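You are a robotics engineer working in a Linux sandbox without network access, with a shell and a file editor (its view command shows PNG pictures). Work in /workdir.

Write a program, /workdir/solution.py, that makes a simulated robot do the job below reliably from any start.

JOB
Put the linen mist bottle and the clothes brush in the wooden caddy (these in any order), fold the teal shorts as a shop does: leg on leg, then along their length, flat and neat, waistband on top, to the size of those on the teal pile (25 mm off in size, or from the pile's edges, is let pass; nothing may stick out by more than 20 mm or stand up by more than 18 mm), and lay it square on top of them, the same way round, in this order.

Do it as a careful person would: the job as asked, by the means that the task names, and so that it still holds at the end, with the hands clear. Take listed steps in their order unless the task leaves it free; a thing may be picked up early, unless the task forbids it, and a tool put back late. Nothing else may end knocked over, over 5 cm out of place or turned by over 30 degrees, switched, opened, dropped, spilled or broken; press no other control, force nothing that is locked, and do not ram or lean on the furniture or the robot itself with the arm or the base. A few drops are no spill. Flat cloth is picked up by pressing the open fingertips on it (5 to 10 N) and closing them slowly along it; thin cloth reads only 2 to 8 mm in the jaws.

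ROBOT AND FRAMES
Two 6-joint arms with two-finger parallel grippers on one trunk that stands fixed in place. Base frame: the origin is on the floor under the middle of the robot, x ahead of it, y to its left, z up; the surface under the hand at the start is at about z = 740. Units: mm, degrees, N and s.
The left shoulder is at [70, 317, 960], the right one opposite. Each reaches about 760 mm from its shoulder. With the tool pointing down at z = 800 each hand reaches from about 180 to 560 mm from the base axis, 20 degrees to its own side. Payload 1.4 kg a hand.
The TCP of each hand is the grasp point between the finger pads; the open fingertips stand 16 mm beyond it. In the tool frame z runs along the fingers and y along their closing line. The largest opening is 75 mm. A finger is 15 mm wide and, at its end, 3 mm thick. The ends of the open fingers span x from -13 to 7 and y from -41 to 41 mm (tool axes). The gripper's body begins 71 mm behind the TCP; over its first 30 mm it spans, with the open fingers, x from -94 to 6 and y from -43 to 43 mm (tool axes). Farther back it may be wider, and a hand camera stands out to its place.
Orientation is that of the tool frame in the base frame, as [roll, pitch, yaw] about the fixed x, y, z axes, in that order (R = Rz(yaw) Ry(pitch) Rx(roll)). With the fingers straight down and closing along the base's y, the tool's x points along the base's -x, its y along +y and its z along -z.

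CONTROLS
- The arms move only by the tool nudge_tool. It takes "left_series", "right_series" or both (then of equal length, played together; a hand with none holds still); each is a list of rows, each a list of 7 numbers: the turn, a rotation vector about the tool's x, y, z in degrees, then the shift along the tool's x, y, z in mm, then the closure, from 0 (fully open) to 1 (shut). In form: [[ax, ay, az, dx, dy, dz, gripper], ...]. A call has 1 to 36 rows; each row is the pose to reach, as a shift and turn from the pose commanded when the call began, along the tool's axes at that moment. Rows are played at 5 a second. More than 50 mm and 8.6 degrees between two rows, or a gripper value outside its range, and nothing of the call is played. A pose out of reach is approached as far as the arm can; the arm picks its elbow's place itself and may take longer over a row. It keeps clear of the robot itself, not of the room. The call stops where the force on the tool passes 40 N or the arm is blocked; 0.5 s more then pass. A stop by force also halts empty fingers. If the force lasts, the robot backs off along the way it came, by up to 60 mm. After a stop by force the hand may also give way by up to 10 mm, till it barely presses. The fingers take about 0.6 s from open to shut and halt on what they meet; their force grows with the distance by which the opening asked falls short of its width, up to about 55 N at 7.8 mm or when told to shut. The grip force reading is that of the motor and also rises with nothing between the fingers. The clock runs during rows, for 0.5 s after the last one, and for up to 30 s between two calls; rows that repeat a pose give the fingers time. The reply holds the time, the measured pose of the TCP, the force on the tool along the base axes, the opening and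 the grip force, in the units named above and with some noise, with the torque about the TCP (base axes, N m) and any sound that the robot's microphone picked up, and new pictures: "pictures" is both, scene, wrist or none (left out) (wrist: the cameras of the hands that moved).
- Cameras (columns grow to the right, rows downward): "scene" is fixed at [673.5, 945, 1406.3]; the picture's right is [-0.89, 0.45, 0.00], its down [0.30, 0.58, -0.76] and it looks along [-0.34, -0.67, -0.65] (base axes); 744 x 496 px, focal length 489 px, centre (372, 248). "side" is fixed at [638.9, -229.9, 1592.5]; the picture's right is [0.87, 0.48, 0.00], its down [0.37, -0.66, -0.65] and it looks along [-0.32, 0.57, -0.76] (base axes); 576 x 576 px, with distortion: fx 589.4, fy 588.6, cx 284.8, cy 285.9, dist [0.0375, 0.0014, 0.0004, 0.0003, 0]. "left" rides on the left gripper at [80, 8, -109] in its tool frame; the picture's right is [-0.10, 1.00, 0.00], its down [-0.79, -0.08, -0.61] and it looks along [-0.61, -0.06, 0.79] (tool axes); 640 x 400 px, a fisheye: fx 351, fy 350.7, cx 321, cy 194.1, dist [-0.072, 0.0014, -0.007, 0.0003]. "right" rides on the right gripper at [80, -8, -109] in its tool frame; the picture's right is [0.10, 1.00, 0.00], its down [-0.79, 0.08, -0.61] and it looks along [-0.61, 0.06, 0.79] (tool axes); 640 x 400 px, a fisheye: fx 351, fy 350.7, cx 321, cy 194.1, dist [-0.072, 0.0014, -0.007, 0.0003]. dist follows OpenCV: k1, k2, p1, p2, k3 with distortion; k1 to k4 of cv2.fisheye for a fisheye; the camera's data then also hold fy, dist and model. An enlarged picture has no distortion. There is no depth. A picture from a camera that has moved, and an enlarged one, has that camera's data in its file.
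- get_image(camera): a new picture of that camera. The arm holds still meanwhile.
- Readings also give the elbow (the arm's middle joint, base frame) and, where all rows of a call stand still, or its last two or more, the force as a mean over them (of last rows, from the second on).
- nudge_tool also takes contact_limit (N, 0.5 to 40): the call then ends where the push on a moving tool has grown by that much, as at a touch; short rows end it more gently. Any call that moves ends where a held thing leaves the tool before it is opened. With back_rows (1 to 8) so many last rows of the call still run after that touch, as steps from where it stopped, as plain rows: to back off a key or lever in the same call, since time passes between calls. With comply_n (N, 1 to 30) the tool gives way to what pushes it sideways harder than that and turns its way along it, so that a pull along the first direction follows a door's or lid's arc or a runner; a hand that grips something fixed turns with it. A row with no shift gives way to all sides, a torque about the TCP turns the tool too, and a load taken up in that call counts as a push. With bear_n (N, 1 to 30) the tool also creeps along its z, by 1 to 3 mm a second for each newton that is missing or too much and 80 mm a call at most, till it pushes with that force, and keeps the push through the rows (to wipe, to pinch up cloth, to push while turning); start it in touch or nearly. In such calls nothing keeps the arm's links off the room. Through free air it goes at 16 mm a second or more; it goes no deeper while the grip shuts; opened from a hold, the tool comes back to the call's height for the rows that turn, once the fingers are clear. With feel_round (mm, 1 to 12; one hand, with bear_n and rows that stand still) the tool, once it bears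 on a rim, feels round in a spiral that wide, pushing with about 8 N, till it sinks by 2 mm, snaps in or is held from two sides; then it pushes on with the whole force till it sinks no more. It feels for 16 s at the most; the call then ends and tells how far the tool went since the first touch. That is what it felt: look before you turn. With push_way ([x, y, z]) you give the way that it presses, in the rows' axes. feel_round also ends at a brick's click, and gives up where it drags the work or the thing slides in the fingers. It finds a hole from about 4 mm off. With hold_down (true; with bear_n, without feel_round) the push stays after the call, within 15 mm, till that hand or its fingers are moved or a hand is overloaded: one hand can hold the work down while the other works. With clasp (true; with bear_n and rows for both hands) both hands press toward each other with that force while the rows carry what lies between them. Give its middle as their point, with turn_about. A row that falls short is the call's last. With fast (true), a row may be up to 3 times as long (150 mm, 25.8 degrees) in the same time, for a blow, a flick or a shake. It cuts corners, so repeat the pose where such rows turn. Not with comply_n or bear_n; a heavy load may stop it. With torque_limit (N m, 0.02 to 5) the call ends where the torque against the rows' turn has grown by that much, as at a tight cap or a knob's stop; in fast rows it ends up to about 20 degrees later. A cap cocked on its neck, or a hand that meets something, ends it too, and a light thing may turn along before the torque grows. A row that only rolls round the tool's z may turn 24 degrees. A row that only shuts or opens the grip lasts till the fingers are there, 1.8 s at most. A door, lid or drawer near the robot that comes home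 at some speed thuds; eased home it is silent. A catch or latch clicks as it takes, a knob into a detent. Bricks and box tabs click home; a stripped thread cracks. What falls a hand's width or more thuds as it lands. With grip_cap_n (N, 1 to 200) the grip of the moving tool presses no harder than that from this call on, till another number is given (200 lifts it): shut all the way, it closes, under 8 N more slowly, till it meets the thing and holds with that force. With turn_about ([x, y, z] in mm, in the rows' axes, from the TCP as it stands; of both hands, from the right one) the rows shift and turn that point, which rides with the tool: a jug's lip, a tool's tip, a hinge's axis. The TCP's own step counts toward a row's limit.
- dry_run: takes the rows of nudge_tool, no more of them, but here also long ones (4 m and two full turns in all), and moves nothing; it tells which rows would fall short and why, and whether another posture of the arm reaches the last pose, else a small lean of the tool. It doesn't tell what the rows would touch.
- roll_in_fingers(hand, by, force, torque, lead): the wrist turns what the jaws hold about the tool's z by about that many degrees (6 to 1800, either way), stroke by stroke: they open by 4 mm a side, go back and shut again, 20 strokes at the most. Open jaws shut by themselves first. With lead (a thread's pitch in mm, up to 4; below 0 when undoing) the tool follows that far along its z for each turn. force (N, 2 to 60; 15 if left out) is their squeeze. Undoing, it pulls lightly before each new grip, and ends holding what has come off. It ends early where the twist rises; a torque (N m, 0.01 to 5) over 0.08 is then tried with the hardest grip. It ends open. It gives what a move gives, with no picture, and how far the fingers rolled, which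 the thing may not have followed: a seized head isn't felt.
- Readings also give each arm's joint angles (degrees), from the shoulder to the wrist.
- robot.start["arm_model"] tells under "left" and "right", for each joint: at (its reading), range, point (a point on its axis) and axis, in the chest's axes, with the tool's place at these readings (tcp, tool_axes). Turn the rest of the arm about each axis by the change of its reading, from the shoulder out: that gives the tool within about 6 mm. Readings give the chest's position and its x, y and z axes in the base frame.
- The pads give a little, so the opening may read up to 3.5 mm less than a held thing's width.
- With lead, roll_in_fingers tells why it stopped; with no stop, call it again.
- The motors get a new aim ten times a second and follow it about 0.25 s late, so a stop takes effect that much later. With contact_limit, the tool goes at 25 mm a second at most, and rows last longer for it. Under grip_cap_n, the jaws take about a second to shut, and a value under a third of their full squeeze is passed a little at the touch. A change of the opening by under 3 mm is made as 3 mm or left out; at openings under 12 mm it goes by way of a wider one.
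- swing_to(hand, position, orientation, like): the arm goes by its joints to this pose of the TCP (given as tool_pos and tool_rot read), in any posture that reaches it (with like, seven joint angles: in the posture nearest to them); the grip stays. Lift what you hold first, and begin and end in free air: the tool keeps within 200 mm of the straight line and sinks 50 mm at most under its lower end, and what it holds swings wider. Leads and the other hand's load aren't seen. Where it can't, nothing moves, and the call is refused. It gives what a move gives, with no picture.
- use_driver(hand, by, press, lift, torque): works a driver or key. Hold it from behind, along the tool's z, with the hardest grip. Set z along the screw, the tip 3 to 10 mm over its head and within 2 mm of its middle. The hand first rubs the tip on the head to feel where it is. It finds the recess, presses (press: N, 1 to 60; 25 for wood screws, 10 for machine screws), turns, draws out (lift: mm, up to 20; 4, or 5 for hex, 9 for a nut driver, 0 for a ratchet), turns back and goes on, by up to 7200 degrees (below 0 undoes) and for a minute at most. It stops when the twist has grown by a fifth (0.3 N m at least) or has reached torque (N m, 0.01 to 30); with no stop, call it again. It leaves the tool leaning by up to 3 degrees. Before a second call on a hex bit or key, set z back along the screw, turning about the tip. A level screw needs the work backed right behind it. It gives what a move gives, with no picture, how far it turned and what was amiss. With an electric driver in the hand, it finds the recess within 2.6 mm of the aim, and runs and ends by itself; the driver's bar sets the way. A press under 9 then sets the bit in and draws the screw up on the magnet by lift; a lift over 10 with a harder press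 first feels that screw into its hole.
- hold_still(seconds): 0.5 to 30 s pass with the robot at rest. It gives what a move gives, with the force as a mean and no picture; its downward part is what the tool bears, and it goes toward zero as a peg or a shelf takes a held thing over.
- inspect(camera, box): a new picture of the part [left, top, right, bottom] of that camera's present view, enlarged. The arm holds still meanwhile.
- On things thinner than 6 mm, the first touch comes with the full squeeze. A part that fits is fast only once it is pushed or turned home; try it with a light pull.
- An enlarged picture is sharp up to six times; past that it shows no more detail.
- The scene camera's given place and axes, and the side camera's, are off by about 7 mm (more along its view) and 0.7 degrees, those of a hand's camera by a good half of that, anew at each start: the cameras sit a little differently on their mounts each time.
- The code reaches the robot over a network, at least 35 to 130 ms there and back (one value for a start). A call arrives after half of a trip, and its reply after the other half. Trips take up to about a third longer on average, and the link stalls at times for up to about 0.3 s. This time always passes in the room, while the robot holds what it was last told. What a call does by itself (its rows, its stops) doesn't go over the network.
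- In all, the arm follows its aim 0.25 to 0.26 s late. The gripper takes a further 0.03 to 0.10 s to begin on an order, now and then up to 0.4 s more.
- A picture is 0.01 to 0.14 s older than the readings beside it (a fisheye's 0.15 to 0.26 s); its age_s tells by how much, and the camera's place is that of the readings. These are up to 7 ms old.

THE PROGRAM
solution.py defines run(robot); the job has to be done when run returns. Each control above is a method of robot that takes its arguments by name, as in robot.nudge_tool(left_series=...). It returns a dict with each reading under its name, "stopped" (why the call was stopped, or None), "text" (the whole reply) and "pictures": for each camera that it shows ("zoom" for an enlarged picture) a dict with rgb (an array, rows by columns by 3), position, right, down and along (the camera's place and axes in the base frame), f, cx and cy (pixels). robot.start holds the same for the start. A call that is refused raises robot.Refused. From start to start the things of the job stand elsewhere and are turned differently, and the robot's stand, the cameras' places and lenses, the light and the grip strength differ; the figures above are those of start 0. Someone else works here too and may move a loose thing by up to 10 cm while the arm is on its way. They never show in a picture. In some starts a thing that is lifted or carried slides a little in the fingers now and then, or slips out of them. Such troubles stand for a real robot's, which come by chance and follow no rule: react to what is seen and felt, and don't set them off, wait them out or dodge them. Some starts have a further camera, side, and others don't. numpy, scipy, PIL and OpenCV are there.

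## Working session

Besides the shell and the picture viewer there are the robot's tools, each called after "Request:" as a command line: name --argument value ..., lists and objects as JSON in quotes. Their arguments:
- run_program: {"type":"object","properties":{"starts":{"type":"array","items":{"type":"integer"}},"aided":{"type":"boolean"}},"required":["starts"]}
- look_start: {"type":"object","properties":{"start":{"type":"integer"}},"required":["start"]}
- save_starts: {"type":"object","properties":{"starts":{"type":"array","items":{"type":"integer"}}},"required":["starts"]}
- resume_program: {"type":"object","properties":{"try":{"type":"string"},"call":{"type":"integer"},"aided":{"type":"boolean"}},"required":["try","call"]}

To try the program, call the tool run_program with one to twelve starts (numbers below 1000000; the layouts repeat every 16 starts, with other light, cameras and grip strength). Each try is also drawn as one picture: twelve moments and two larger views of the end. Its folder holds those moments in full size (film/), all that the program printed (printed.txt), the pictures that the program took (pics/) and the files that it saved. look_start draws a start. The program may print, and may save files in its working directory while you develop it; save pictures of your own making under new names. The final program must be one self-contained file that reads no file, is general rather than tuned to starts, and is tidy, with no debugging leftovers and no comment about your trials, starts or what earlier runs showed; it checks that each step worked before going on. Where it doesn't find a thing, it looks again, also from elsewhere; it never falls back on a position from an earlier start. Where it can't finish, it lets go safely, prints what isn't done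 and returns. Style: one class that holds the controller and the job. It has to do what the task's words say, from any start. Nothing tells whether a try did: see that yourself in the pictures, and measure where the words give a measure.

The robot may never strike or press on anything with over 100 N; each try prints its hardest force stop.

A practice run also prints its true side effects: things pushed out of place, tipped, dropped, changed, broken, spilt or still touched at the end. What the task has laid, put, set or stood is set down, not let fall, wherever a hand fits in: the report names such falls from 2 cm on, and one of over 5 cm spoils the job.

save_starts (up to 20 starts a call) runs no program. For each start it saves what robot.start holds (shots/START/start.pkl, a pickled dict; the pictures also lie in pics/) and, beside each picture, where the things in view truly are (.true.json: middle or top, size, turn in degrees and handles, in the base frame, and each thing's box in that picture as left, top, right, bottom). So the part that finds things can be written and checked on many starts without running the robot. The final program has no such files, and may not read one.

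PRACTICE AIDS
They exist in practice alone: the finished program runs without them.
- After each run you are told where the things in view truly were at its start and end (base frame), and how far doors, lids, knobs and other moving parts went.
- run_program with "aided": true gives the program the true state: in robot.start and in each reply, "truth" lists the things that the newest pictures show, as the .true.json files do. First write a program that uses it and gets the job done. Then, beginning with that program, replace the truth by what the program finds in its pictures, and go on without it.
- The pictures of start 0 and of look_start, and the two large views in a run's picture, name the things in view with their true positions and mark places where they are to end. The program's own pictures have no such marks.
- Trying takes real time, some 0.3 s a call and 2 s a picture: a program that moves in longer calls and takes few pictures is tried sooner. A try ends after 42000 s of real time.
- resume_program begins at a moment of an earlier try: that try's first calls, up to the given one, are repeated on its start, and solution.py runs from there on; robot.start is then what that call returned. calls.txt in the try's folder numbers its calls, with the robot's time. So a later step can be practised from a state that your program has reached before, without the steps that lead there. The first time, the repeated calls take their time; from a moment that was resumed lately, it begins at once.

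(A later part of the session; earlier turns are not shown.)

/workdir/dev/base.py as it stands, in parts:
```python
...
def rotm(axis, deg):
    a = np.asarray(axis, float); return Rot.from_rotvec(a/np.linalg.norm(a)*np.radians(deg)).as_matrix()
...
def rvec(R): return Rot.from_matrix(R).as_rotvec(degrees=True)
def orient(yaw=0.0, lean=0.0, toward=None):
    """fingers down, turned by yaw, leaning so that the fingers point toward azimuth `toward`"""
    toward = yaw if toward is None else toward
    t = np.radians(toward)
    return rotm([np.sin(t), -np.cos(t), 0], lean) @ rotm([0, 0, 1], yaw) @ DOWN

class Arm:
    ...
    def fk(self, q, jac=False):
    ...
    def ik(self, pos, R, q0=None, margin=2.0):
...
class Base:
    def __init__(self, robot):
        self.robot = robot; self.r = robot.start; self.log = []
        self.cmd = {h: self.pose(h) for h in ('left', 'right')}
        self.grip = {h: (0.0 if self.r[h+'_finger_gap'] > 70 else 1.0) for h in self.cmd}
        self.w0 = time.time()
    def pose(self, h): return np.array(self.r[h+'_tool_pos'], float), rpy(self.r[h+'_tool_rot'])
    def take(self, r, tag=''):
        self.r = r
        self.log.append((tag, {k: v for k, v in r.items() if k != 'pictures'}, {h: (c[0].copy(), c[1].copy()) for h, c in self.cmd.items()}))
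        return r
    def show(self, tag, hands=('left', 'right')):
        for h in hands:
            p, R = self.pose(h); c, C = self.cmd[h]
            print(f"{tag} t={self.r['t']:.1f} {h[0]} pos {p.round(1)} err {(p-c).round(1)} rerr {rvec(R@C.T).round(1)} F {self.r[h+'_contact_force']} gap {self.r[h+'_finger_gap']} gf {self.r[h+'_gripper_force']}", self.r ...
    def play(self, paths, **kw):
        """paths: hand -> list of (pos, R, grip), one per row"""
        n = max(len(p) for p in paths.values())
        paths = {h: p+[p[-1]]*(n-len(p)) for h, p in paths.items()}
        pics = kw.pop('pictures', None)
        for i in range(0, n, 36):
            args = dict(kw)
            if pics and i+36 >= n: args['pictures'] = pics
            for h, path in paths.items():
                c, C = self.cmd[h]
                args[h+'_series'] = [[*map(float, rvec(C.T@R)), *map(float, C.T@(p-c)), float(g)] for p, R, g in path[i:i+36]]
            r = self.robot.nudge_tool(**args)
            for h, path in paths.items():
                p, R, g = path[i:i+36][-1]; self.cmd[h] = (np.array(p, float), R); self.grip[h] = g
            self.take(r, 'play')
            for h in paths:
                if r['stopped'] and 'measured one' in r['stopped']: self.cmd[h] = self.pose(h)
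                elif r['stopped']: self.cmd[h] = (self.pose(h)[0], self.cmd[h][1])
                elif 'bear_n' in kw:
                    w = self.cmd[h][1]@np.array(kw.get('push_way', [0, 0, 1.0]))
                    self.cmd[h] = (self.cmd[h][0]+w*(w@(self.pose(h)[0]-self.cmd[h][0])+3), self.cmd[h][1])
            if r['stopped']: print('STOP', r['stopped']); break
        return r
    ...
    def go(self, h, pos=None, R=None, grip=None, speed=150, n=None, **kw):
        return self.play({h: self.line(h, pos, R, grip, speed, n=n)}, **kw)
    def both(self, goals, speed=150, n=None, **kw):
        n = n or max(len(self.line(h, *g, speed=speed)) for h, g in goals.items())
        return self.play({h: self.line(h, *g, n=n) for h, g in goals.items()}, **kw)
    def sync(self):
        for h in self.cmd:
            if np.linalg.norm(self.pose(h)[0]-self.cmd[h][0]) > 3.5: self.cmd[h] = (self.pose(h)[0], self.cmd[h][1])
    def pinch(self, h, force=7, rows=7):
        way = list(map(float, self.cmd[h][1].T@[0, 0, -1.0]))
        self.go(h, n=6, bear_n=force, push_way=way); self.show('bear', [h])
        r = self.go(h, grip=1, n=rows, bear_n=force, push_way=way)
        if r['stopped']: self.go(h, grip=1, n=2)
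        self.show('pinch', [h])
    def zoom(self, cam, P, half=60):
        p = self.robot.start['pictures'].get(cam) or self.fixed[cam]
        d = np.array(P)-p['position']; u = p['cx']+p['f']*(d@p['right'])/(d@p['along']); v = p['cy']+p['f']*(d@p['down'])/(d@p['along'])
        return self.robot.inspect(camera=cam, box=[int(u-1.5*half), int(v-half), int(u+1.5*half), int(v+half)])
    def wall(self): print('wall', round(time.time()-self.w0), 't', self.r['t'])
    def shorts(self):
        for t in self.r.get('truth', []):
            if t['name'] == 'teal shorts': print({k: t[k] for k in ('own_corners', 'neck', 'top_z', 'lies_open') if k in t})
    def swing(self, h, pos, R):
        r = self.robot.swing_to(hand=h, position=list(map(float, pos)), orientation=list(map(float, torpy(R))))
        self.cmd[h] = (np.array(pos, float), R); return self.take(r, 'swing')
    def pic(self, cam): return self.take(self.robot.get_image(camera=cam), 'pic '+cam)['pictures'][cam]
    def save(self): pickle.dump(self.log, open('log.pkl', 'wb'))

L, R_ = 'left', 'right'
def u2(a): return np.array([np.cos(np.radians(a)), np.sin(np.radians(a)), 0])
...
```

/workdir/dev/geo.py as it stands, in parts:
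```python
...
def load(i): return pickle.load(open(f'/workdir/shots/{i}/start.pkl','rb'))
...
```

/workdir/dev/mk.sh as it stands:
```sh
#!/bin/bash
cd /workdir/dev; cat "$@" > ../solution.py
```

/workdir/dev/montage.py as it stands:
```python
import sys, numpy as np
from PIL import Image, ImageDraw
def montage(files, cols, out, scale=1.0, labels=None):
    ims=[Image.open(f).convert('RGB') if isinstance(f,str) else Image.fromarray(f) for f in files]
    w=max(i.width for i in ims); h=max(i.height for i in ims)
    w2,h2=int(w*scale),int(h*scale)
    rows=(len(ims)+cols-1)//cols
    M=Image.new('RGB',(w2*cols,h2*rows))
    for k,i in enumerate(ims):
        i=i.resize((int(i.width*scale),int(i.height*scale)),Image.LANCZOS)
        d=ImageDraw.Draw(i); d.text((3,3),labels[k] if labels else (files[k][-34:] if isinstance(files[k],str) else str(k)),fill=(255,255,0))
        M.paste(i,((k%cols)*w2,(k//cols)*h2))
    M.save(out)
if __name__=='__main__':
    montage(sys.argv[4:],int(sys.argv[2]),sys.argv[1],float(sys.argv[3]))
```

```bash
cd /workdir/runs/005_start4; head -5 printed.txt; tail -12 calls.txt; python3 -c "
import pickle
L=pickle.load(open('log.pkl','rb'))
print(L[-3][1]['text'][:400]); print('...'); print(L[-3][1]['text'][-700:]); print([k for k in L[-3][1]])"; ls pics/*.png | tr '\n' ' '
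```

```text
pre t=37.0 l pos [660.6  97.8 791.9] err [ 0.6 -0.2  1.9] rerr [-0.   0.1 -0.5] F [-12.7, 5.2, 0.7] gap 74.5 gf 0.1 
pre t=38.4 r pos [309.9  -0.4 830.8] err [-0.1 -0.4  0.8] rerr [-0.1  0.1  0.1] F [-1.5, -1.8, 0.0] gap 74.9 gf 0.0 
pre t=39.8 l pos [662.2  97.2 765.2] err [ 0.2 -0.8  3.2] rerr [ 0.1 -0.  -0.1] F [-8.8, 3.6, 3.2] gap 56.6 gf 0.2 
pre t=39.8 r pos [315.2  96.  766. ] err [0.2 0.  1. ] rerr [0.3 0.1 0.2] F [-3.1, -7.4, 2.0] gap 74.9 gf 0.1 
bear t=41.6 r pos [316.2  94.2 760.6] err [ 1.2 -1.8  3. ] rerr [-0.4 -0.4  0. ] F [-3.2, -2.6, 8.8] gap 74.9 gf 0.0 
24 35.6 s get_image
25 37.0 s swing_to
26 38.4 s swing_to
27 39.8 s nudge_tool
28 41.6 s nudge_tool
29 49.8 s nudge_tool
30 51.6 s nudge_tool
31 59.4 s nudge_tool
32 60.9 s nudge_tool
33 61.8 s nudge_tool
34 63.5 s nudge_tool
35 63.6 s get_image
t: 61.8
left_tool_pos: [661.2, 97.1, 788.7]
left_tool_rot: [178.1, 44.0, 178.6]
left_contact_force: [14.2, -6.3, -3.7]
left_wrist_torque: [-0.01, 0.05, 0.06]
left_finger_gap: 8.0
left_gripper_force: 19.3
left_joint angles: [21.7, 67.8, 0.0, 51.1, 19.5, 105.8, 15.1]
left_elbow: [305.8, 202.2, 1060.2]
right_tool_pos: [315.3, 96.1, 775.0]
right_tool_rot: [178.9, 25.7, -176.4]
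right_contact_force: [3.
...
ft_elbow: [305.8, 202.2, 1060.2]
right_tool_pos: [315.3, 96.1, 775.0]
right_tool_rot: [178.9, 25.7, -176.4]
right_contact_force: [3.1, 5.8, -1.9]
right_wrist_torque: [0.04, -0.02, 0.07]
right_finger_gap: 0.0
right_gripper_force: 44.2
right_joint angles: [60.3, 46.5, 0.0, 87.3, 30.4, 110.6, 53.5]
right_elbow: [165.1, -115.8, 1142.0]
right hand out of reach, approached as far as the arm can: row 1 (row 1: the arm would meet the other arm; short by 17.0 mm and 1.0 degrees)
left joints allow a turn about the tool's z of: [130.0, -100.0]
right joints allow a turn about the tool's z of: [60.0, -180.0]
chest position: [0.1, 0.1, 959.9]
chest axes: [[1.0, 0.0, 0.0], [0.0, 1.0, 0.0], [0.0, 0.0, 1.0]]
['stopped', 'text', 't', 'left_tool_pos', 'left_tool_rot', 'left_contact_force', 'left_wrist_torque', 'left_finger_gap', 'left_gripper_force', 'left_joint angles', 'left_elbow', 'right_tool_pos', 'right_tool_rot', 'right_contact_force', 'right_wrist_torque', 'right_finger_gap', 'right_gripper_force', 'right_joint angles', 'right_elbow', 'right hand out of reach, approached as far as the arm can', "left joints allow a turn about the tool's z of", "right joints allow a turn about the tool's z of", 'chest position', 'chest axes', 'truth']
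pics/029_left.png pics/031_scene.png pics/034_left.png pics/034_right.png pics/042_left.png pics/042_right.png pics/042_scene.png pics/043_left.png pics/043_right.png pics/043_scene.png pics/044_left.png pics/044_right.png pics/044_scene.png pics/045_side.png 
```

```bash
cd /workdir/runs/005_start4; python3 ../../dev/montage.py ../../dev/m1.png 3 0.8 pics/034_left.png pics/034_right.png pics/042_scene.png pics/042_left.png pics/042_right.png pics/044_scene.png pics/044_left.png pics/044_right.png pics/045_side.png
```

```text
(no output)
```

View /workdir/dev/m1.png

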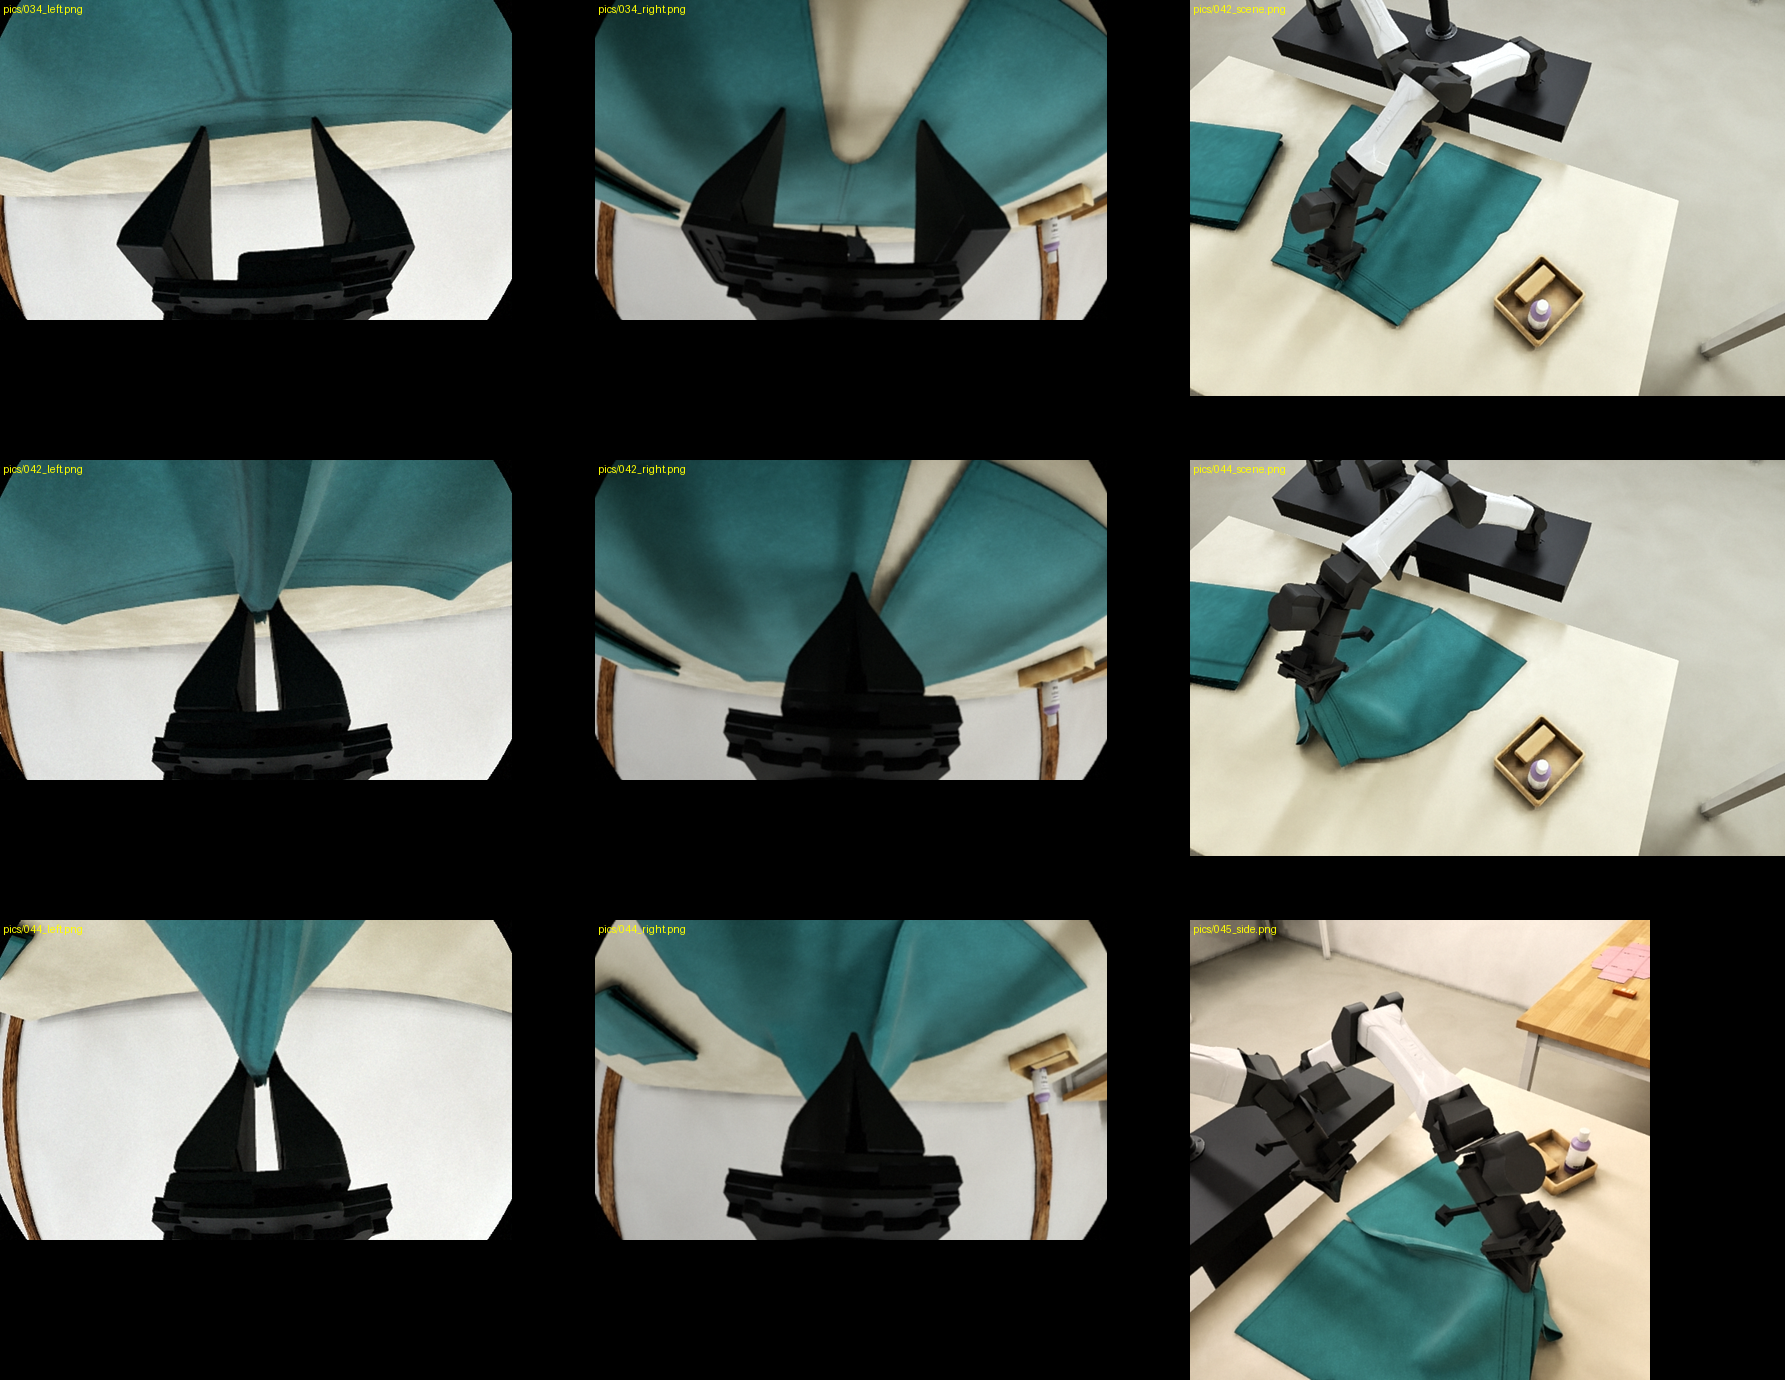

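```bash
cd /workdir/dev; python3 - <<'EOF'
s=open('base.py').read()
s=s.replace("""        self.r = r
""","""        if 't' in r: self.r = r
        for k in r:
            if 'out of reach' in k: print('SHORT', k[:5], r[k])
""")
s=s.replace("""                elif r['stopped']: self""","""                elif r['stopped'] or any('out of reach' in k for k in r): self""")
s=s.replace("""        r = self.go(h, grip=1, n=rows, bear_n=force, push_way=way)""","""        r = self.go(h, grip=1, n=rows, bear_n=force, push_way=way, grip_cap_n=200)""")
s=s.replace("""    def shorts(self):
        for t in self.r.get('truth', []):""","""    def shorts(self):
        for t in self.log[-1][1].get('truth', []):""")
s=s.replace("""r['stopped']); break""","""r['stopped'][:70]); break""").replace("""self.r['stopped'] or '')""","""'')""")
open('base.py','w').write(s)
EOF
cat > e4.py <<'EOF'
def run(robot):
    j = Base(robot); j.fixed = {'scene': j.pic('scene')}
    fixL = rotm([1,0,0], 1.8); fixR = rotm([1,0,0], 1.8)@rotm([0,0,1], 4)
    j.swing(L, [660, 100, 790], fixL@orient(0, 42)); j.show('pre', [L])
    j.swing(R_, [285, 0, 830], fixR@orient(0, 30)); j.show('pre', [R_])
    j.both({L: ([660, 100, 762], None, 0.25), R_: ([285, 97, 790], None, 0)}, pictures='wrist'); j.show('pre')
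    j.pinch(L, rows=4); j.wall()
    j.go(L, [662, 100, 800]); j.pic(R_); j.pic('scene'); j.show('lift'); j.sync()
    j.go(R_, [285, 97, 764]); j.pinch(R_, rows=4); j.pic(R_); j.wall()
    def at(M, th, z, ll, lr):
        d = 190*u2(th); M = np.r_[M, z]
        return {L: (M+d, fixL@orient(th, ll)), R_: (M-d, fixR@orient(th, lr))}
    j.both(at([475, 75], 8, 810, 42, 30), pictures='both'); j.show('lift'); j.sync()
    j.both(at([478, 10], 15, 920, 52, 35), pictures='both'); j.show('lift'); j.sync()
    j.both(at([480, -70], 15, 1045, 68, 42), pictures='both'); j.show('lift'); j.sync()
    j.pic('side'); j.shorts(); j.wall()
    j.both(at([475, 60], 15, 915, 52, 35), pictures='both'); j.show('lay')
    j.both(at([455, 190], 15, 790, 42, 30), pictures='both'); j.show('lay')
    j.both(at([450, 215], 15, 772, 42, 30)); j.show('lay')
    g = at([447, 228], 15, 775, 42, 30)
    j.both({h: (*v, 0.5) for h, v in g.items()}, n=3)
    j.both(at([440, 235], 15, 860, 42, 30))
    j.swing(R_, [300, -300, 950], orient(0)); j.swing(L, [250, 450, 950], orient(0))
    j.pic('scene'); j.shorts(); j.pic('side')
    j.save(); j.wall()
EOF
./mk.sh base.py e4.py
```

```text
(no output)
```

Request:
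resume_program --try "004_start4" --call 23 --aided true

```text
start 4: the program ran to its end; ended at 66 s after 26 calls; force stops 0; side effects: none; picture: runs/006_start4/film.png
truly, at the start (base frame, mm): linen mist bottle middle [400.0, 465.0, 799.0], turned -82.0 degrees; wooden caddy top [556.0, 512.0, 746.0], turned -114.0 degrees; clothes brush middle [377.0, 578.0, 754.0], turned 20.0 degrees; teal shorts middle [458.0, 100.0, 743.0], its own corners (two of the hem, then the upper outer ends) [[220.0, 417.0, 746.0], [220.0, -217.0, 746.0], [700.0, -98.0, 747.0], [699.0, 295.0, 751.0]], the middle of its top edge [700.0, 100.0, 742.0], 100% lying open; wooden caddy middle [556.0, 512.0, 757.0], turned -114.0 degrees
truly, at the end (base frame, mm): linen mist bottle middle [602.0, 523.0, 805.0], turned -84.0 degrees; wooden caddy top [556.0, 512.0, 746.0], turned -114.0 degrees; clothes brush middle [533.0, 494.0, 760.0], turned -25.0 degrees; teal shorts middle [507.0, 128.0, 746.0], its own corners (two of the hem, then the upper outer ends) [[321.0, 403.0, 744.0], [372.0, -211.0, 743.0], [753.0, 104.0, 744.0], [745.0, 159.0, 748.0]], the middle of its top edge [668.0, 273.0, 759.0], 76% lying open; folded teal shorts middle [560.0, -382.0, 764.0], turned -76.0 degrees; folded teal shorts middle [556.0, -387.0, 748.0], turned -78.0 degrees; wooden caddy middle [556.0, 512.0, 757.0], turned -114.0 degrees
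s)
bear t=51.5 r pos [284.7  41.5 814.1] err [0. 0. 0.] rerr [0.3 0.  0.4] F [-0.3, -2.5, 1.3] gap 74.9 gf 0.1 
pinch t=53.1 r pos [283.4  41.  812.2] err [-1.3 -0.5  3. ] rerr [0.2 0.5 0.4] F [0.2, 0.9, 5.0] gap 0.0 gf 44.3 
wall 76 t 53.1
lift t=54.2 l pos [663.6 101.6 812.4] err [0.4 0.2 2.4] rerr [-0.2 -0.1 -0.4] F [-2.7, 1.9, -0.1] gap 7.6 gf 29.9 
lift t=54.2 r pos [285.8  54.4 813.1] err [-1.   5.8  3.1] rerr [ 2.6  0.7 -1.4] F [0.0, 6.7, 2.0] gap 0.0 gf 44.4 
SHORT left  row 5 (row 5: the arm is stretched; short by 18.0 mm and 2.0 degrees)
lift t=55.8 l pos [656.3  67.8 899.3] err [0. 0. 0.] rerr [ 0.1  3.  -1.7] F [2.2, -1.1, -2.4] gap 7.6 gf 30.6 
lift t=55.8 r pos [296.8 -44.5 918.3] err [0. 0. 0.] rerr [ 0.3 -0.  -0.1] F [3.8, 5.1, -0.5] gap 0.0 gf 44.0 
SHORT left  row 1 (row 1: the arm is stretched; short by 20.0 mm and 2.0 degrees)
lift t=56.6 l pos [654.2  64.7 902.1] err [0. 0. 0.] rerr [-3.3 18.3 -1. ] F [2.7, -1.1, -5.5] gap 7.6 gf 30.1 
lift t=56.6 r pos [295.3 -57.3 938.7] err [0. 0. 0.] rerr [-1.8  5.5 -0.1] F [0.3, 0.4, -3.5] gap 0.0 gf 45.0 
{'own_corners': [[317.0, 405.0, 744.0], [285.0, -213.0, 743.0], [743.0, -27.0, 752.0], [735.0, 149.0, 749.0]], 'neck': [689.0, 82.0, 902.0], 'top_z': 902.0, 'lies_open': 0.84}
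wall 105 t 56.6
SHORT left  row 1 (row 1: the arm is stretched; short by 15.0 mm and 5.0 degrees)
lay t=57.6 l pos [655.   65.7 906. ] err [0. 0. 0.] rerr [ 0.4  2.5 -1.5] F [1.0, -0.6, -2.5] gap 7.6 gf 30.1 
lay t=57.6 r pos [293.9 -36.6 932.2] err [0. 0. 0.] rerr [-0.2  0.9  0.1] F [-3.2, -5.4, -1.8] gap 0.0 gf 44.8 
SHORT right row 7 (row 7: the arm would meet the robot's body; short by 13.0 mm and 0.0 degrees)
lay t=59.6 l pos [646.7 215.5 812.3] err [0. 0. 0.] rerr [-0.1 -0.2 -0.7] F [2.9, -1.6, 1.3] gap 7.6 gf 30.9 
lay t=59.6 r pos [274.  106.7 815.2] err [0. 0. 0.] rerr [0.1 0.2 0.3] F [-1.9, -5.9, 0.7] gap 0.0 gf 44.3 
SHORT right row 1 (row 1: the arm would meet the robot's body; short by 26.0 mm and 0.0 degrees)
lay t=60.5 l pos [642.  231.5 795.2] err [0. 0. 0.] rerr [ 0.   0.  -0.8] F [9.6, -2.6, -3.1] gap 7.6 gf 30.0 
lay t=60.5 r pos [274.1 106.7 815.2] err [0. 0. 0.] rerr [0.1 0.2 0.3] F [-1.6, -4.2, 1.6] gap 0.0 gf 44.6 
SHORT right row 1 (row 1: the arm would meet the robot's body; short by 27.0 mm and 0.0 degrees)
{'own_corners': [[321.0, 403.0, 744.0], [372.0, -211.0, 743.0], [753.0, 104.0, 744.0], [745.0, 159.0, 748.0]], 'neck': [668.0, 273.0, 759.0], 'top_z': 770.0, 'lies_open': 0.76}
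wall 150 t 66.0
```

```bash
cd /workdir
head -12 runs/006_start4/printed.txt | cut -c1-200; cd dev; cat > e5.py <<'EOF'
def run(robot):
    j = Base(robot); rng = np.random.default_rng(0)
    A = {h: Arm(robot.start['arm_model'][h]) for h in (L, R_)}
    def rows(h, poses):
        c, C = j.cmd[h]; return [[*map(float, rvec(C.T@R)), *map(float, C.T@(np.array(p)-c)), 0.0] for p, R in poses]
    out = []
    j.swing(L, [200, 600, 950], orient(45)); j.swing(R_, [420, -50, 900], orient(0))
    for k in range(150):
        R = orient(rng.uniform(-40, 110), rng.uniform(0, 45), rng.uniform(-20, 70))
        y = rng.uniform(-150, 200); z = rng.uniform(750, 1050)
        a = (np.array([400, min(y, 50), z]), R); b = (np.array([120, y, z]), R)
        if A[R_].ik(*a)[1] > 1: continue
        r = robot.dry_run(right_series=rows(R_, [a, b])); out.append(('body', j.pose(L), a, b, r['text']))
    for p, R in [([660, 100, 760], orient(0, 42)), ([640, 240, 770], orient(15, 42)), ([640, 120, 1000], orient(15, 65, -5)), ([420, 85, 760], orient(-90, 30, -60)), ([420, -100, 1000], orient(-90, 55, -55))]:
        j.swing(R_, [350, -400, 900], orient(0))
        try: j.swing(L, p, R)
        except robot.Refused as e: print(e); continue
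        for k in range(50):
            R = orient(rng.uniform(-20, 100), rng.uniform(0, 35), rng.uniform(-20, 70))
            x = rng.uniform(290, 430); z = rng.uniform(750, 1050)
            a = (np.array([x, -350, z]), R); b = (np.array([x, 250, z]), R)
            if A[R_].ik(*a)[1] > 1: continue
            r = robot.dry_run(right_series=rows(R_, [a, b])); out.append(('arm', j.pose(L), a, b, r['text']))
    pickle.dump((out, robot.start['arm_model']), open('dry.pkl', 'wb')); print(len(out)); print(out[0][-1], out[-1][-1])
EOF
./mk.sh base.py e5.py
```

```text
pre t=37.0 l pos [660.2 100.2 792.3] err [0.2 0.2 2.3] rerr [-0.  -0.2 -0.5] F [4.0, -1.7, 0.5] gap 74.5 gf 0.1 
pre t=38.4 r pos [284.4  -0.  830.9] err [-0.6 -0.   0.9] rerr [-0.1  0.2  0.4] F [-1.6, -4.7, 1.5] gap 74.9 gf 0.0 
SHORT right row 2 (row 2: the arm would meet the robot's body; short by 10.0 mm and 0.0 degrees)
pre t=39.4 l pos [658.9  99.1 777. ] err [0. 0. 0.] rerr [-0.1  0.1 -0.5] F [3.4, -1.7, 0.5] gap 65.7 gf 0.1 
pre t=39.4 r pos [284.6  41.3 814. ] err [0. 0. 0.] rerr [0.2 0.  0.4] F [-1.6, -5.4, 0.3] gap 74.9 gf 0.1 
bear t=41.4 l pos [662.3  98.2 763.6] err [ 3.4 -0.9  3. ] rerr [-0.3 -0.4 -0.3] F [-8.3, 3.0, 6.1] gap 56.6 gf 0.1 
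pinch t=48.8 l pos [674.9  94.4 761.1] err [16.  -4.7  3. ] rerr [-1.2 -4.   0.2] F [0.5, -2.0, 10.2] gap 7.6 gf 30.5 
wall 51 t 48.8
lift t=49.7 l pos [663.3  99.8 781. ] err [  1.3  -0.2 -19. ] rerr [-0.1 -0.  -0.1] F [0.2, -0.4, -4.0] gap 7.6 gf 30.3 
lift t=49.7 r pos [284.7  41.5 814.1] err [0.1 0.2 0.1] rerr [0.3 0.  0.4] F [-1.2, -3.7, 1.1] gap 74.9 gf 0.1 
SHORT right row 1 (row 1: the arm would meet the robot's body; short by 25.0 mm and 0.0 degrees)
SHORT right row 1 (row 1: the arm would meet the robot's body; short by 0.0 mm and 0.0 degrees)
```

Request:
run_program --starts '[4]' --aided true

```text
start 4: the program ran to its end; ended at 46 s after 389 calls; force stops 0; side effects: none; picture: runs/007_start4/film.png
truly, at the start (base frame, mm): linen mist bottle middle [400.0, 465.0, 799.0], turned -82.0 degrees; wooden caddy top [556.0, 512.0, 746.0], turned -114.0 degrees; clothes brush middle [377.0, 578.0, 754.0], turned 20.0 degrees; teal shorts middle [458.0, 100.0, 743.0], its own corners (two of the hem, then the upper outer ends) [[220.0, 417.0, 746.0], [220.0, -217.0, 746.0], [700.0, -98.0, 747.0], [699.0, 295.0, 751.0]], the middle of its top edge [700.0, 100.0, 742.0], 100% lying open; wooden caddy middle [556.0, 512.0, 757.0], turned -114.0 degrees
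truly, at the end (base frame, mm): linen mist bottle middle [400.0, 465.0, 799.0], turned -82.0 degrees; wooden caddy top [556.0, 512.0, 746.0], turned -114.0 degrees; clothes brush middle [377.0, 578.0, 754.0], turned 20.0 degrees; teal shorts middle [461.0, 114.0, 742.0], its own corners (two of the hem, then the upper outer ends) [[212.0, 416.0, 743.0], [250.0, -220.0, 743.0], [717.0, -61.0, 745.0], [679.0, 327.0, 750.0]], the middle of its top edge [700.0, 135.0, 742.0], 100% lying open; folded teal shorts middle [560.0, -382.0, 764.0], turned -76.0 degrees; folded teal shorts middle [556.0, -387.0, 748.0], turned -78.0 degrees
377
every row is in reach right hand would fall short: row 2 (row 2: the arm would meet the other arm; short by 370.0 mm and 0.0 degrees; another posture of the arm reaches the last pose)
```

```bash
cd /workdir/dev; cat > fitcol.py <<'EOF'
from base import *; import re, collections
from scipy.optimize import least_squares
out,am=pickle.load(open('../runs/007_start4/dry.pkl','rb'))
A={h:Arm(am[h]) for h in am if h in (L,R_)}
print(collections.Counter((o[0],re.sub(r'[\d.]+','',o[-1].split(';')[0])[-50:]) for o in out))
def pts(h,p,R):
    q,e=A[h].ik(p,R); _,_,_,P=A[h].fk(q,True)
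    s=1 if h==L else -1
    return dict(sh=P[1],el=P[2],wr=P[3],j5=P[4],j6=P[5],tcp=p,cam=p+R@[80,8*s,-109],body=p+R@[-44,0,-86]),q
B=[];C=[]
for kind,lp,a,b,t in out:
    m=re.search(r'row 2: the arm would meet the (.*?); short by ([\d.]+)',t)
    if not m or 'row 1' in t: continue
    d=(b[0]-a[0])/np.linalg.norm(b[0]-a[0]); p=b[0]-d*float(m.group(2))
    (B if 'body' in m.group(1) else C).append((lp,p,b[1]))
print(len(B),len(C))
rows=[]
for lp,p,R in B:
    P,q=pts(R_,p,R); rows.append(np.r_[p,P['cam'][[0,2]],P['body'][[0,2]],P['wr'][[0,2]],P['j6'][[0,2]],P['el'][[0,2]]])
rows=np.array(rows); print('tcp  cam body wr j6 el'); print(rows[np.argsort(rows[:,4])][::2].round().astype(int))
def segd(a,b,c,d):
    t=np.linspace(0,1,25)[:,None]; X=a+(b-a)*t; Y=c+(d-c)*t
    return np.linalg.norm(X[:,None]-Y[None],axis=2).min()
segs=[('sh','el'),('el','wr'),('wr','j5'),('j6','body'),('cam','cam'),('body','tcp')]
res=collections.defaultdict(list)
for lp,p,R in C:
    Pl,_=pts(L,*lp); Pr,_=pts(R_,p,R)
    D={(s,t):segd(Pl[s[0]],Pl[s[1]],Pr[t[0]],Pr[t[1]]) for s in segs for t in segs}
    k=min(D,key=D.get); res[k].append(round(D[k]))
for k,v in res.items(): print(k,sorted(v))
EOF
python3 fitcol.py
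```

```text
Counter({('arm', 'hort: row  (row : the arm would meet the other arm'): 166, ('body', 'every row is in reach'): 64, ('body', "t: row  (row : the arm would meet the robot's body"): 64, ('arm', 'ow  (row : joint  at its end ( is at the shoulder)'): 39, ('arm', "w : the arm can't take that pose from this posture"): 31, ('body', 'ow  (row : joint  at its end ( is at the shoulder)'): 7, ('arm', 'would fall short: row  (row : the arm is stretched'): 4, ('arm', 'every row is in reach'): 1, ('arm', " row ,  (row : the arm would meet the robot's body"): 1})
64 166
tcp  cam body wr j6 el
[[ 240   96  787  195  817  228  880  186  997  216  914  120 1190]
 [ 303   -8  750  193  823  305  844  265  990  287  885  164 1163]
 [ 304  -80  760  192  829  316  853  264  992  301  894  155 1204]
 [ 287   91  768  192  839  245  839  189  972  215  873  128 1102]
 [ 299  101  782  190  849  293  875  251 1020  273  916  152 1155]
 [ 322  -85  823  190  854  301  914  237 1045  272  948  122 1210]
 [ 286  -69  766  185  855  309  852  272  997  299  894  156 1204]
 [ 243   93  778  187  860  231  870  199 1017  216  912  127 1153]
 [ 295  -15  802  176  863  292  897  240 1038  271  937  128 1206]
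 [ 226 -106  836   94  868  204  931  141 1061  175  965   56 1222]
 [ 182  -83  770   96  875  221  858  215 1012  219  903  121 1211]
 [ 227  119  830  117  885  213  924  167 1064  189  962  108 1160]
 [ 243  -60  797  210  887  215  884  178 1029  200  926  102 1213]
 [ 204  -25  817   95  891  212  912  179 1060  196  954   99 1212]
 [ 220   68  825  155  893  227  921  198 1063  217  962  113 1198]
 [ 246   74  791  256  896  231  879  221 1032  227  923  137 1147]
 [ 184  155  861   73  900  176  955  131 1084  155  991   88 1190]
 [ 252 -142  799  261  905  231  886  213 1038  225  930  101 1220]
 [ 215   64  857  191  907  190  950  154 1077  177  987   87 1216]
 [ 174   -1  869   48  915  163  965  120 1106  139 1002   77 1215]
 [ 176  -45  877   49  921  165  964  110 1091  140  999   42 1212]
 [ 162  172  879   37  925  154  973  109 1111  130 1011   80 1172]
 [ 212  150  855  188  929  194  949  167 1091  183  990  106 1167]
 [ 222   73  845  144  934  213  933  181 1081  196  975  113 1163]
 [ 174  153  857   77  938  201  947  177 1090  192  989  108 1184]
 [ 271   95  827  231  941  211  884  162 1023  184  920  111 1123]
 [ 165 -145  880   46  945  167  976  129 1122  148 1017   35 1210]
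 [ 180  -23  849   91  947  214  939  201 1092  209  984   97 1218]
 [ 219   31  869  139  952  177  939  127 1076  149  975   88 1182]
 [ 151  168  888   65  956  176  978  154 1115  168 1018   96 1191]
 [ 177  -47  876   73  958  192  971  165 1121  179 1014   77 1223]
 [ 137    0  877   58  981  174  966  169 1120  172 1010   91 1214]]
(('el', 'wr'), ('wr', 'j5')) [80, 81, 83, 84, 85, 87, 87, 88, 92, 92, 93, 94, 95, 95, 95, 95, 99, 99, 100, 100, 101, 107, 107, 108, 108, 110, 115, 115, 117, 118, 118, 121, 122, 125, 130, 131, 132, 133, 136, 138, 150, 152, 152, 158, 159]
(('el', 'wr'), ('body', 'tcp')) [95, 106, 115, 119, 122, 123, 127, 132, 133, 141, 146, 149, 149, 156, 162]
(('el', 'wr'), ('j6', 'body')) [92, 96, 102, 126, 129, 135, 150, 158]
(('sh', 'el'), ('wr', 'j5')) [97, 109, 110, 115, 116, 133]
(('wr', 'j5'), ('wr', 'j5')) [95, 95, 96, 96, 100, 101, 106, 106, 109, 109, 110, 113, 117]
(('cam', 'cam'), ('wr', 'j5')) [77, 93]
(('cam', 'cam'), ('j6', 'body')) [112]
(('wr', 'j5'), ('body', 'tcp')) [87, 92, 94, 96, 101, 102, 104, 105, 106, 107, 111, 112, 120, 121, 124]
(('j6', 'body'), ('body', 'tcp')) [66, 77, 86, 93, 97, 98, 99, 101, 101, 103, 109]
(('wr', 'j5'), ('j6', 'body')) [101, 103]
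(('body', 'tcp'), ('body', 'tcp')) [6, 9, 36, 49, 51, 56, 56, 57, 68, 104]
(('j6', 'body'), ('j6', 'body')) [82, 85, 102]
(('body', 'tcp'), ('wr', 'j5')) [53, 53, 66, 74, 76, 80, 81, 81, 82, 82, 84, 87, 92, 96, 101, 103, 104, 105, 115, 128, 132]
(('body', 'tcp'), ('j6', 'body')) [53, 65, 67, 69, 76, 78, 83, 92, 97, 98]
(('j6', 'body'), ('wr', 'j5')) [95, 96, 101, 111]
```

```bash
cd /workdir/dev
python3 - <<'EOF'
s=open('base.py').read()
s=s.replace("""        self.w0 = time.time()
""","""        self.w0 = time.time()
        am = robot.start.get('arm_model') or ARM
        self.arm = {h: Arm(am[h]) for h in self.cmd}
    def reach(self, h, pos, R):
        arm = self.arm[h]; pos = np.array(pos, float); d = pos-arm.pt[0]
        for extra in range(0, 80, 2):
            Q = rotm([d[1], -d[0], 0], extra)@R
            q, e = arm.ik(pos, Q, margin=4)
            if e < 1 and q[2] > 18: return Q
        print('UNREACHABLE', h, pos); return R
    def goal(self, h, pos, R, *g): return (np.array(pos, float), self.reach(h, pos, R), *g)
""")
a=s.index("    def pinch("); b=s.index("    def zoom(")
s=s[:a]+'''    def press(self, h, force=6):
        way = list(map(float, self.cmd[h][1].T@[0, 0, -1.0]))
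        self.go(h, n=5, bear_n=force, push_way=way); self.show('bear', [h])
    def close(self, h, rows=8):
        r = self.go(h, self.cmd[h][0]+[0, 0, -0.5], grip=1, n=rows, grip_cap_n=200)
        self.go(h, grip=1, n=1)
        self.show('pinch', [h])
    def pinch(self, h, force=6, rows=8): self.press(h, force); self.close(h, rows)
'''+s[b:]
import pickle
s+="ARM = "+repr(pickle.load(open('../shots/4/start.pkl','rb'))['arm_model'])+"\n"
open('base.py','w').write(s)
EOF
cat > e4.py <<'EOF'
def run(robot):
    j = Base(robot); j.fixed = {'scene': j.pic('scene')}
    fixL = rotm([1,0,0], 1.8); fixR = rotm([1,0,0], 1.8)@rotm([0,0,1], 4)
    j.swing(L, [655, 100, 790], fixL@orient(0, 42)); j.show('pre', [L])
    j.swing(R_, [290, -50, 830], fixR@orient(0, 0)); j.show('pre', [R_])
    j.go(L, [657, 100, 765], None, 0.25)
    j.pinch(L); j.wall()
    j.go(L, [662, 100, 790]); j.sync()
    j.go(L, [662, 100, 815], rotm([1,0,0], -35)@orient(0, 42)); j.show('lift', [L]); j.sync()
    j.go(R_, [290, 97, 790]); j.pic(R_); j.pic('scene')
    j.go(R_, [290, 97, 764]); j.pinch(R_); j.pic(R_); j.wall()
    def at(M, th, z, roll=-35):
        d = 186*u2(th); M = np.r_[M, z]
        return {L: j.goal(L, M+d, rotm(u2(th), roll)@orient(th, 42)), R_: j.goal(R_, M-d, fixR@orient(th, 0))}
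    j.both(at([476, 75], 6, 815), pictures='both'); j.show('lift'); j.sync()
    j.both(at([478, 20], 15, 920), pictures='both'); j.show('lift'); j.sync()
    j.both(at([480, -40], 15, 1035), pictures='both'); j.show('lift'); j.sync()
    j.pic('side'); j.shorts(); j.wall()
    j.both(at([478, 80], 15, 915), pictures='both'); j.show('lay')
    j.both(at([472, 205], 15, 790), pictures='both'); j.show('lay')
    j.both(at([470, 230], 15, 772)); j.show('lay')
    g = at([469, 240], 15, 775)
    j.both({h: (*v, 0.5) for h, v in g.items()}, n=3)
    j.both(at([468, 245], 15, 860))
    j.swing(R_, [300, -300, 950], orient(0)); j.swing(L, [250, 450, 950], orient(0))
    j.pic('scene'); j.shorts(); j.pic('side')
    j.save(); j.wall()
EOF
./mk.sh base.py e4.py; python3 - <<'EOF'
from base import *; from geo import load
class Rb: start=load(4)
j=Base(Rb)
for M,th,z in [([476,75],6,815),([478,20],15,920),([480,-40],15,1035),([478,80],15,915),([470,230],15,772)]:
    d=186*u2(th); M=np.r_[M,z]
    for h,p,R in ((L,M+d,rotm(u2(th),-35)@orient(th,42)),(R_,M-d,orient(th,0))):
        Q=j.reach(h,p,R); q,e=j.arm[h].ik(p,Q); P=j.arm[h].fk(q,True)[3]
        print(h,p.round(),round(np.linalg.norm(rvec(Q@R.T))),q.round(),'el',P[2].round(),'wr',P[3].round())
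EOF
```

```text
left [661.  94. 815.] 0 [14. 58. 72. -2. 80. 39.] el [ 298.  241. 1098.] wr [517. 187. 986.]
right [291.  56. 815.] 0 [53. 48. 75. 57. 90. 47.] el [ 190. -129. 1138.] wr [ 335.   60. 1055.]
left [658.  68. 920.] 0 [19. 49. 65. 14. 91. 47.] el [ 268.  230. 1133.] wr [ 503.  151. 1090.]
right [298. -28. 920.] 0 [45. 29. 82. 69. 90. 30.] el [ 164. -195. 1191.] wr [ 341.  -17. 1160.]
left [ 660.    8. 1035.] 4 [24. 60. 19. 44. 95. 51.] el [ 287.  197. 1090.] wr [ 497.  102. 1193.]
right [ 300.  -88. 1035.] 8 [38. 14. 76. 82. 90. 23.] el [ 124. -249. 1217.] wr [ 317.  -99. 1278.]
left [658. 128. 915.] 0 [12. 45. 73. 10. 86. 43.] el [ 262.  256. 1146.] wr [ 502.  205. 1086.]
right [298.  32. 915.] 0 [51. 40. 65. 75. 90. 36.] el [ 181. -152. 1161.] wr [ 341.   43. 1155.]
left [650. 278. 772.] 0 [ -5.  57.  86. -13.  72.  32.] el [ 300.  321. 1105.] wr [494. 338. 945.]
right [290. 182. 772.] 8 [61. 77. 27. 67. 90. 46.] el [ 195.  -57. 1018.] wr [ 318.  163. 1014.]
```

Request:
resume_program --try "004_start4" --call 23 --aided true

```text
start 4: the program ran to its end; ended at 81 s after 30 calls; force stops 0; side effects: none; picture: runs/008_start4/film.png
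truly, at the start (base frame, mm): linen mist bottle middle [400.0, 465.0, 799.0], turned -82.0 degrees; wooden caddy top [556.0, 512.0, 746.0], turned -114.0 degrees; clothes brush middle [377.0, 578.0, 754.0], turned 20.0 degrees; teal shorts middle [458.0, 100.0, 743.0], its own corners (two of the hem, then the upper outer ends) [[220.0, 417.0, 746.0], [220.0, -217.0, 746.0], [700.0, -98.0, 747.0], [699.0, 295.0, 751.0]], the middle of its top edge [700.0, 100.0, 742.0], 100% lying open; wooden caddy middle [556.0, 512.0, 757.0], turned -114.0 degrees
truly, at the end (base frame, mm): linen mist bottle middle [602.0, 523.0, 805.0], turned -84.0 degrees; wooden caddy top [556.0, 512.0, 746.0], turned -114.0 degrees; clothes brush middle [533.0, 494.0, 760.0], turned -25.0 degrees; teal shorts middle [568.0, 115.0, 752.0], its own corners (two of the hem, then the upper outer ends) [[475.0, 348.0, 743.0], [399.0, -163.0, 743.0], [785.0, 129.0, 745.0], [752.0, 118.0, 742.0]], the middle of its top edge [683.0, 293.0, 747.0], 54% lying open; folded teal shorts middle [560.0, -382.0, 764.0], turned -76.0 degrees; folded teal shorts middle [556.0, -387.0, 748.0], turned -78.0 degrees; wooden caddy middle [556.0, 512.0, 757.0], turned -114.0 degrees
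0.1] F [-2.5, -3.6, 0.9] gap 74.9 gf 0.0 
bear t=40.6 l pos [661.4  96.5 762.9] err [ 4.4 -3.5  3. ] rerr [-0.6 -1.2 -0.5] F [-7.8, 3.7, 7.4] gap 56.6 gf 0.0 
pinch t=49.8 l pos [665.2  96.6 763.8] err [ 8.2 -3.4  4.4] rerr [-0.7 -2.2 -0. ] F [-0.3, -0.9, 4.5] gap 6.5 gf 10.4 
wall 66 t 49.8
lift t=52.5 l pos [660.1 101.9 812.7] err [-1.9  1.9 -2.3] rerr [ 0.8  0.9 -0.3] F [11.6, -3.3, -3.6] gap 6.1 gf 8.3 
bear t=56.9 r pos [287.6  96.5 761.6] err [-2.4 -0.5  3. ] rerr [0.2 0.4 0.1] F [-2.6, -3.9, 8.4] gap 74.9 gf 0.0 
pinch t=65.3 r pos [284.6  89.4 761.5] err [-5.4 -7.6  3.4] rerr [-1.3  1.3  0.4] F [-1.8, -4.6, 6.8] gap 0.0 gf 2.2 
wall 172 t 65.3
lift t=66.5 l pos [659.6  93.3 814.8] err [-1.4 -1.1 -0.2] rerr [ 0.8  1.3 -0.3] F [8.8, -0.8, -2.9] gap 6.1 gf 7.9 
lift t=66.5 r pos [289.9  56.2 809.7] err [-1.1  0.6 -5.3] rerr [ 0.1  0.  -0.1] F [0.3, 0.9, -0.1] gap 0.0 gf 0.0 
lift t=68.2 l pos [657.7  67.4 918.4] err [ 0.  -0.7 -1.6] rerr [ 0.8  1.1 -0.6] F [0.0, 0.1, -4.1] gap 6.1 gf 7.5 
lift t=68.2 r pos [298.5 -28.4 922.6] err [ 0.2 -0.3  2.6] rerr [-0.3  0.1 -0.2] F [0.1, 0.7, -3.7] gap 0.0 gf 0.1 
SHORT left  row 5 (row 5: the arm is stretched; short by 9.0 mm and 0.0 degrees)
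lift t=69.8 l pos [ 657.5   11.7 1026.3] err [0. 0. 0.] rerr [ 1.1  1.6 -0.6] F [2.2, -0.8, -2.8] gap 6.1 gf 7.8 
lift t=69.8 r pos [ 301.2  -87.6 1036.5] err [0. 0. 0.] rerr [-0.2 -0.4 -0.1] F [3.3, 3.3, 1.8] gap 0.0 gf 0.1 
{'own_corners': [[492.0, 335.0, 744.0], [333.0, -157.0, 743.0], [743.0, 6.0, 842.0], [716.0, 13.0, 833.0]], 'neck': [694.0, 31.0, 1017.0], 'top_z': 1020.0, 'lies_open': 0.55}
wall 209 t 69.8
lay t=71.8 l pos [658.7 127.5 919. ] err [ 1.  -0.6  4. ] rerr [0.3 1.1 0.4] F [8.1, -3.0, 0.2] gap 6.1 gf 7.0 
lay t=71.8 r pos [296.7  29.2 916.4] err [-1.6 -2.7  1.4] rerr [0.1 0.  0.3] F [-5.3, -8.2, -1.8] gap 0.0 gf 0.0 
lay t=73.8 l pos [653.1 251.  797. ] err [ 1.4 -2.1  7. ] rerr [-0.2  0.7  0.3] F [1.4, 0.1, 1.6] gap 6.1 gf 7.6 
lay t=73.8 r pos [291.9 157.2 792.5] err [-0.4  0.3  2.5] rerr [0.2 0.2 0.4] F [2.1, 3.8, -1.2] gap 0.0 gf 0.1 
lay t=74.9 l pos [651.2 274.7 781.1] err [ 1.5 -3.4  9.1] rerr [-0.4  0.8  0. ] F [-2.0, -1.2, 2.4] gap 6.1 gf 7.0 
lay t=74.9 r pos [289.7 177.5 769.1] err [-0.6 -4.4 -2.9] rerr [-0.8  0.4  0.3] F [0.7, -2.0, -1.5] gap 0.0 gf 0.0 
{'own_corners': [[475.0, 348.0, 743.0], [399.0, -163.0, 743.0], [785.0, 129.0, 745.0], [752.0, 118.0, 742.0]], 'neck': [683.0, 293.0, 747.0], 'top_z': 798.0, 'lies_open': 0.54}
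wall 267 t 80.3
```

```bash
cd /workdir/runs/008_start4; tail -31 calls.txt | head -14 | tr '\n' ';'; ls pics/*.png | tr '\n' ' '; python3 ../../dev/montage.py ../../dev/m1.png 3 0.8 $(ls pics/*right.png | head -3) $(ls pics/*scene.png | sed -n '2p;5p') $(ls pics/*side.png | head -1)
```

```text
23 35.5 s nudge_tool;24 35.6 s get_image;25 36.9 s swing_to;26 38.2 s swing_to;27 39.0 s nudge_tool;28 40.6 s nudge_tool;29 49.0 s nudge_tool;30 49.8 s nudge_tool;31 50.8 s nudge_tool;32 52.5 s nudge_tool;33 54.3 s nudge_tool;34 54.4 s get_image;35 54.5 s get_image;36 55.3 s nudge_tool;pics/030_left.png pics/031_scene.png pics/043_right.png pics/044_scene.png pics/050_right.png pics/051_left.png pics/051_right.png pics/051_scene.png pics/052_left.png pics/052_right.png pics/052_scene.png pics/053_left.png pics/053_right.png pics/053_scene.png pics/054_side.png pics/055_left.png pics/055_right.png pics/055_scene.png pics/056_left.png pics/056_right.png pics/056_scene.png pics/063_scene.png pics/064_side.png 
```

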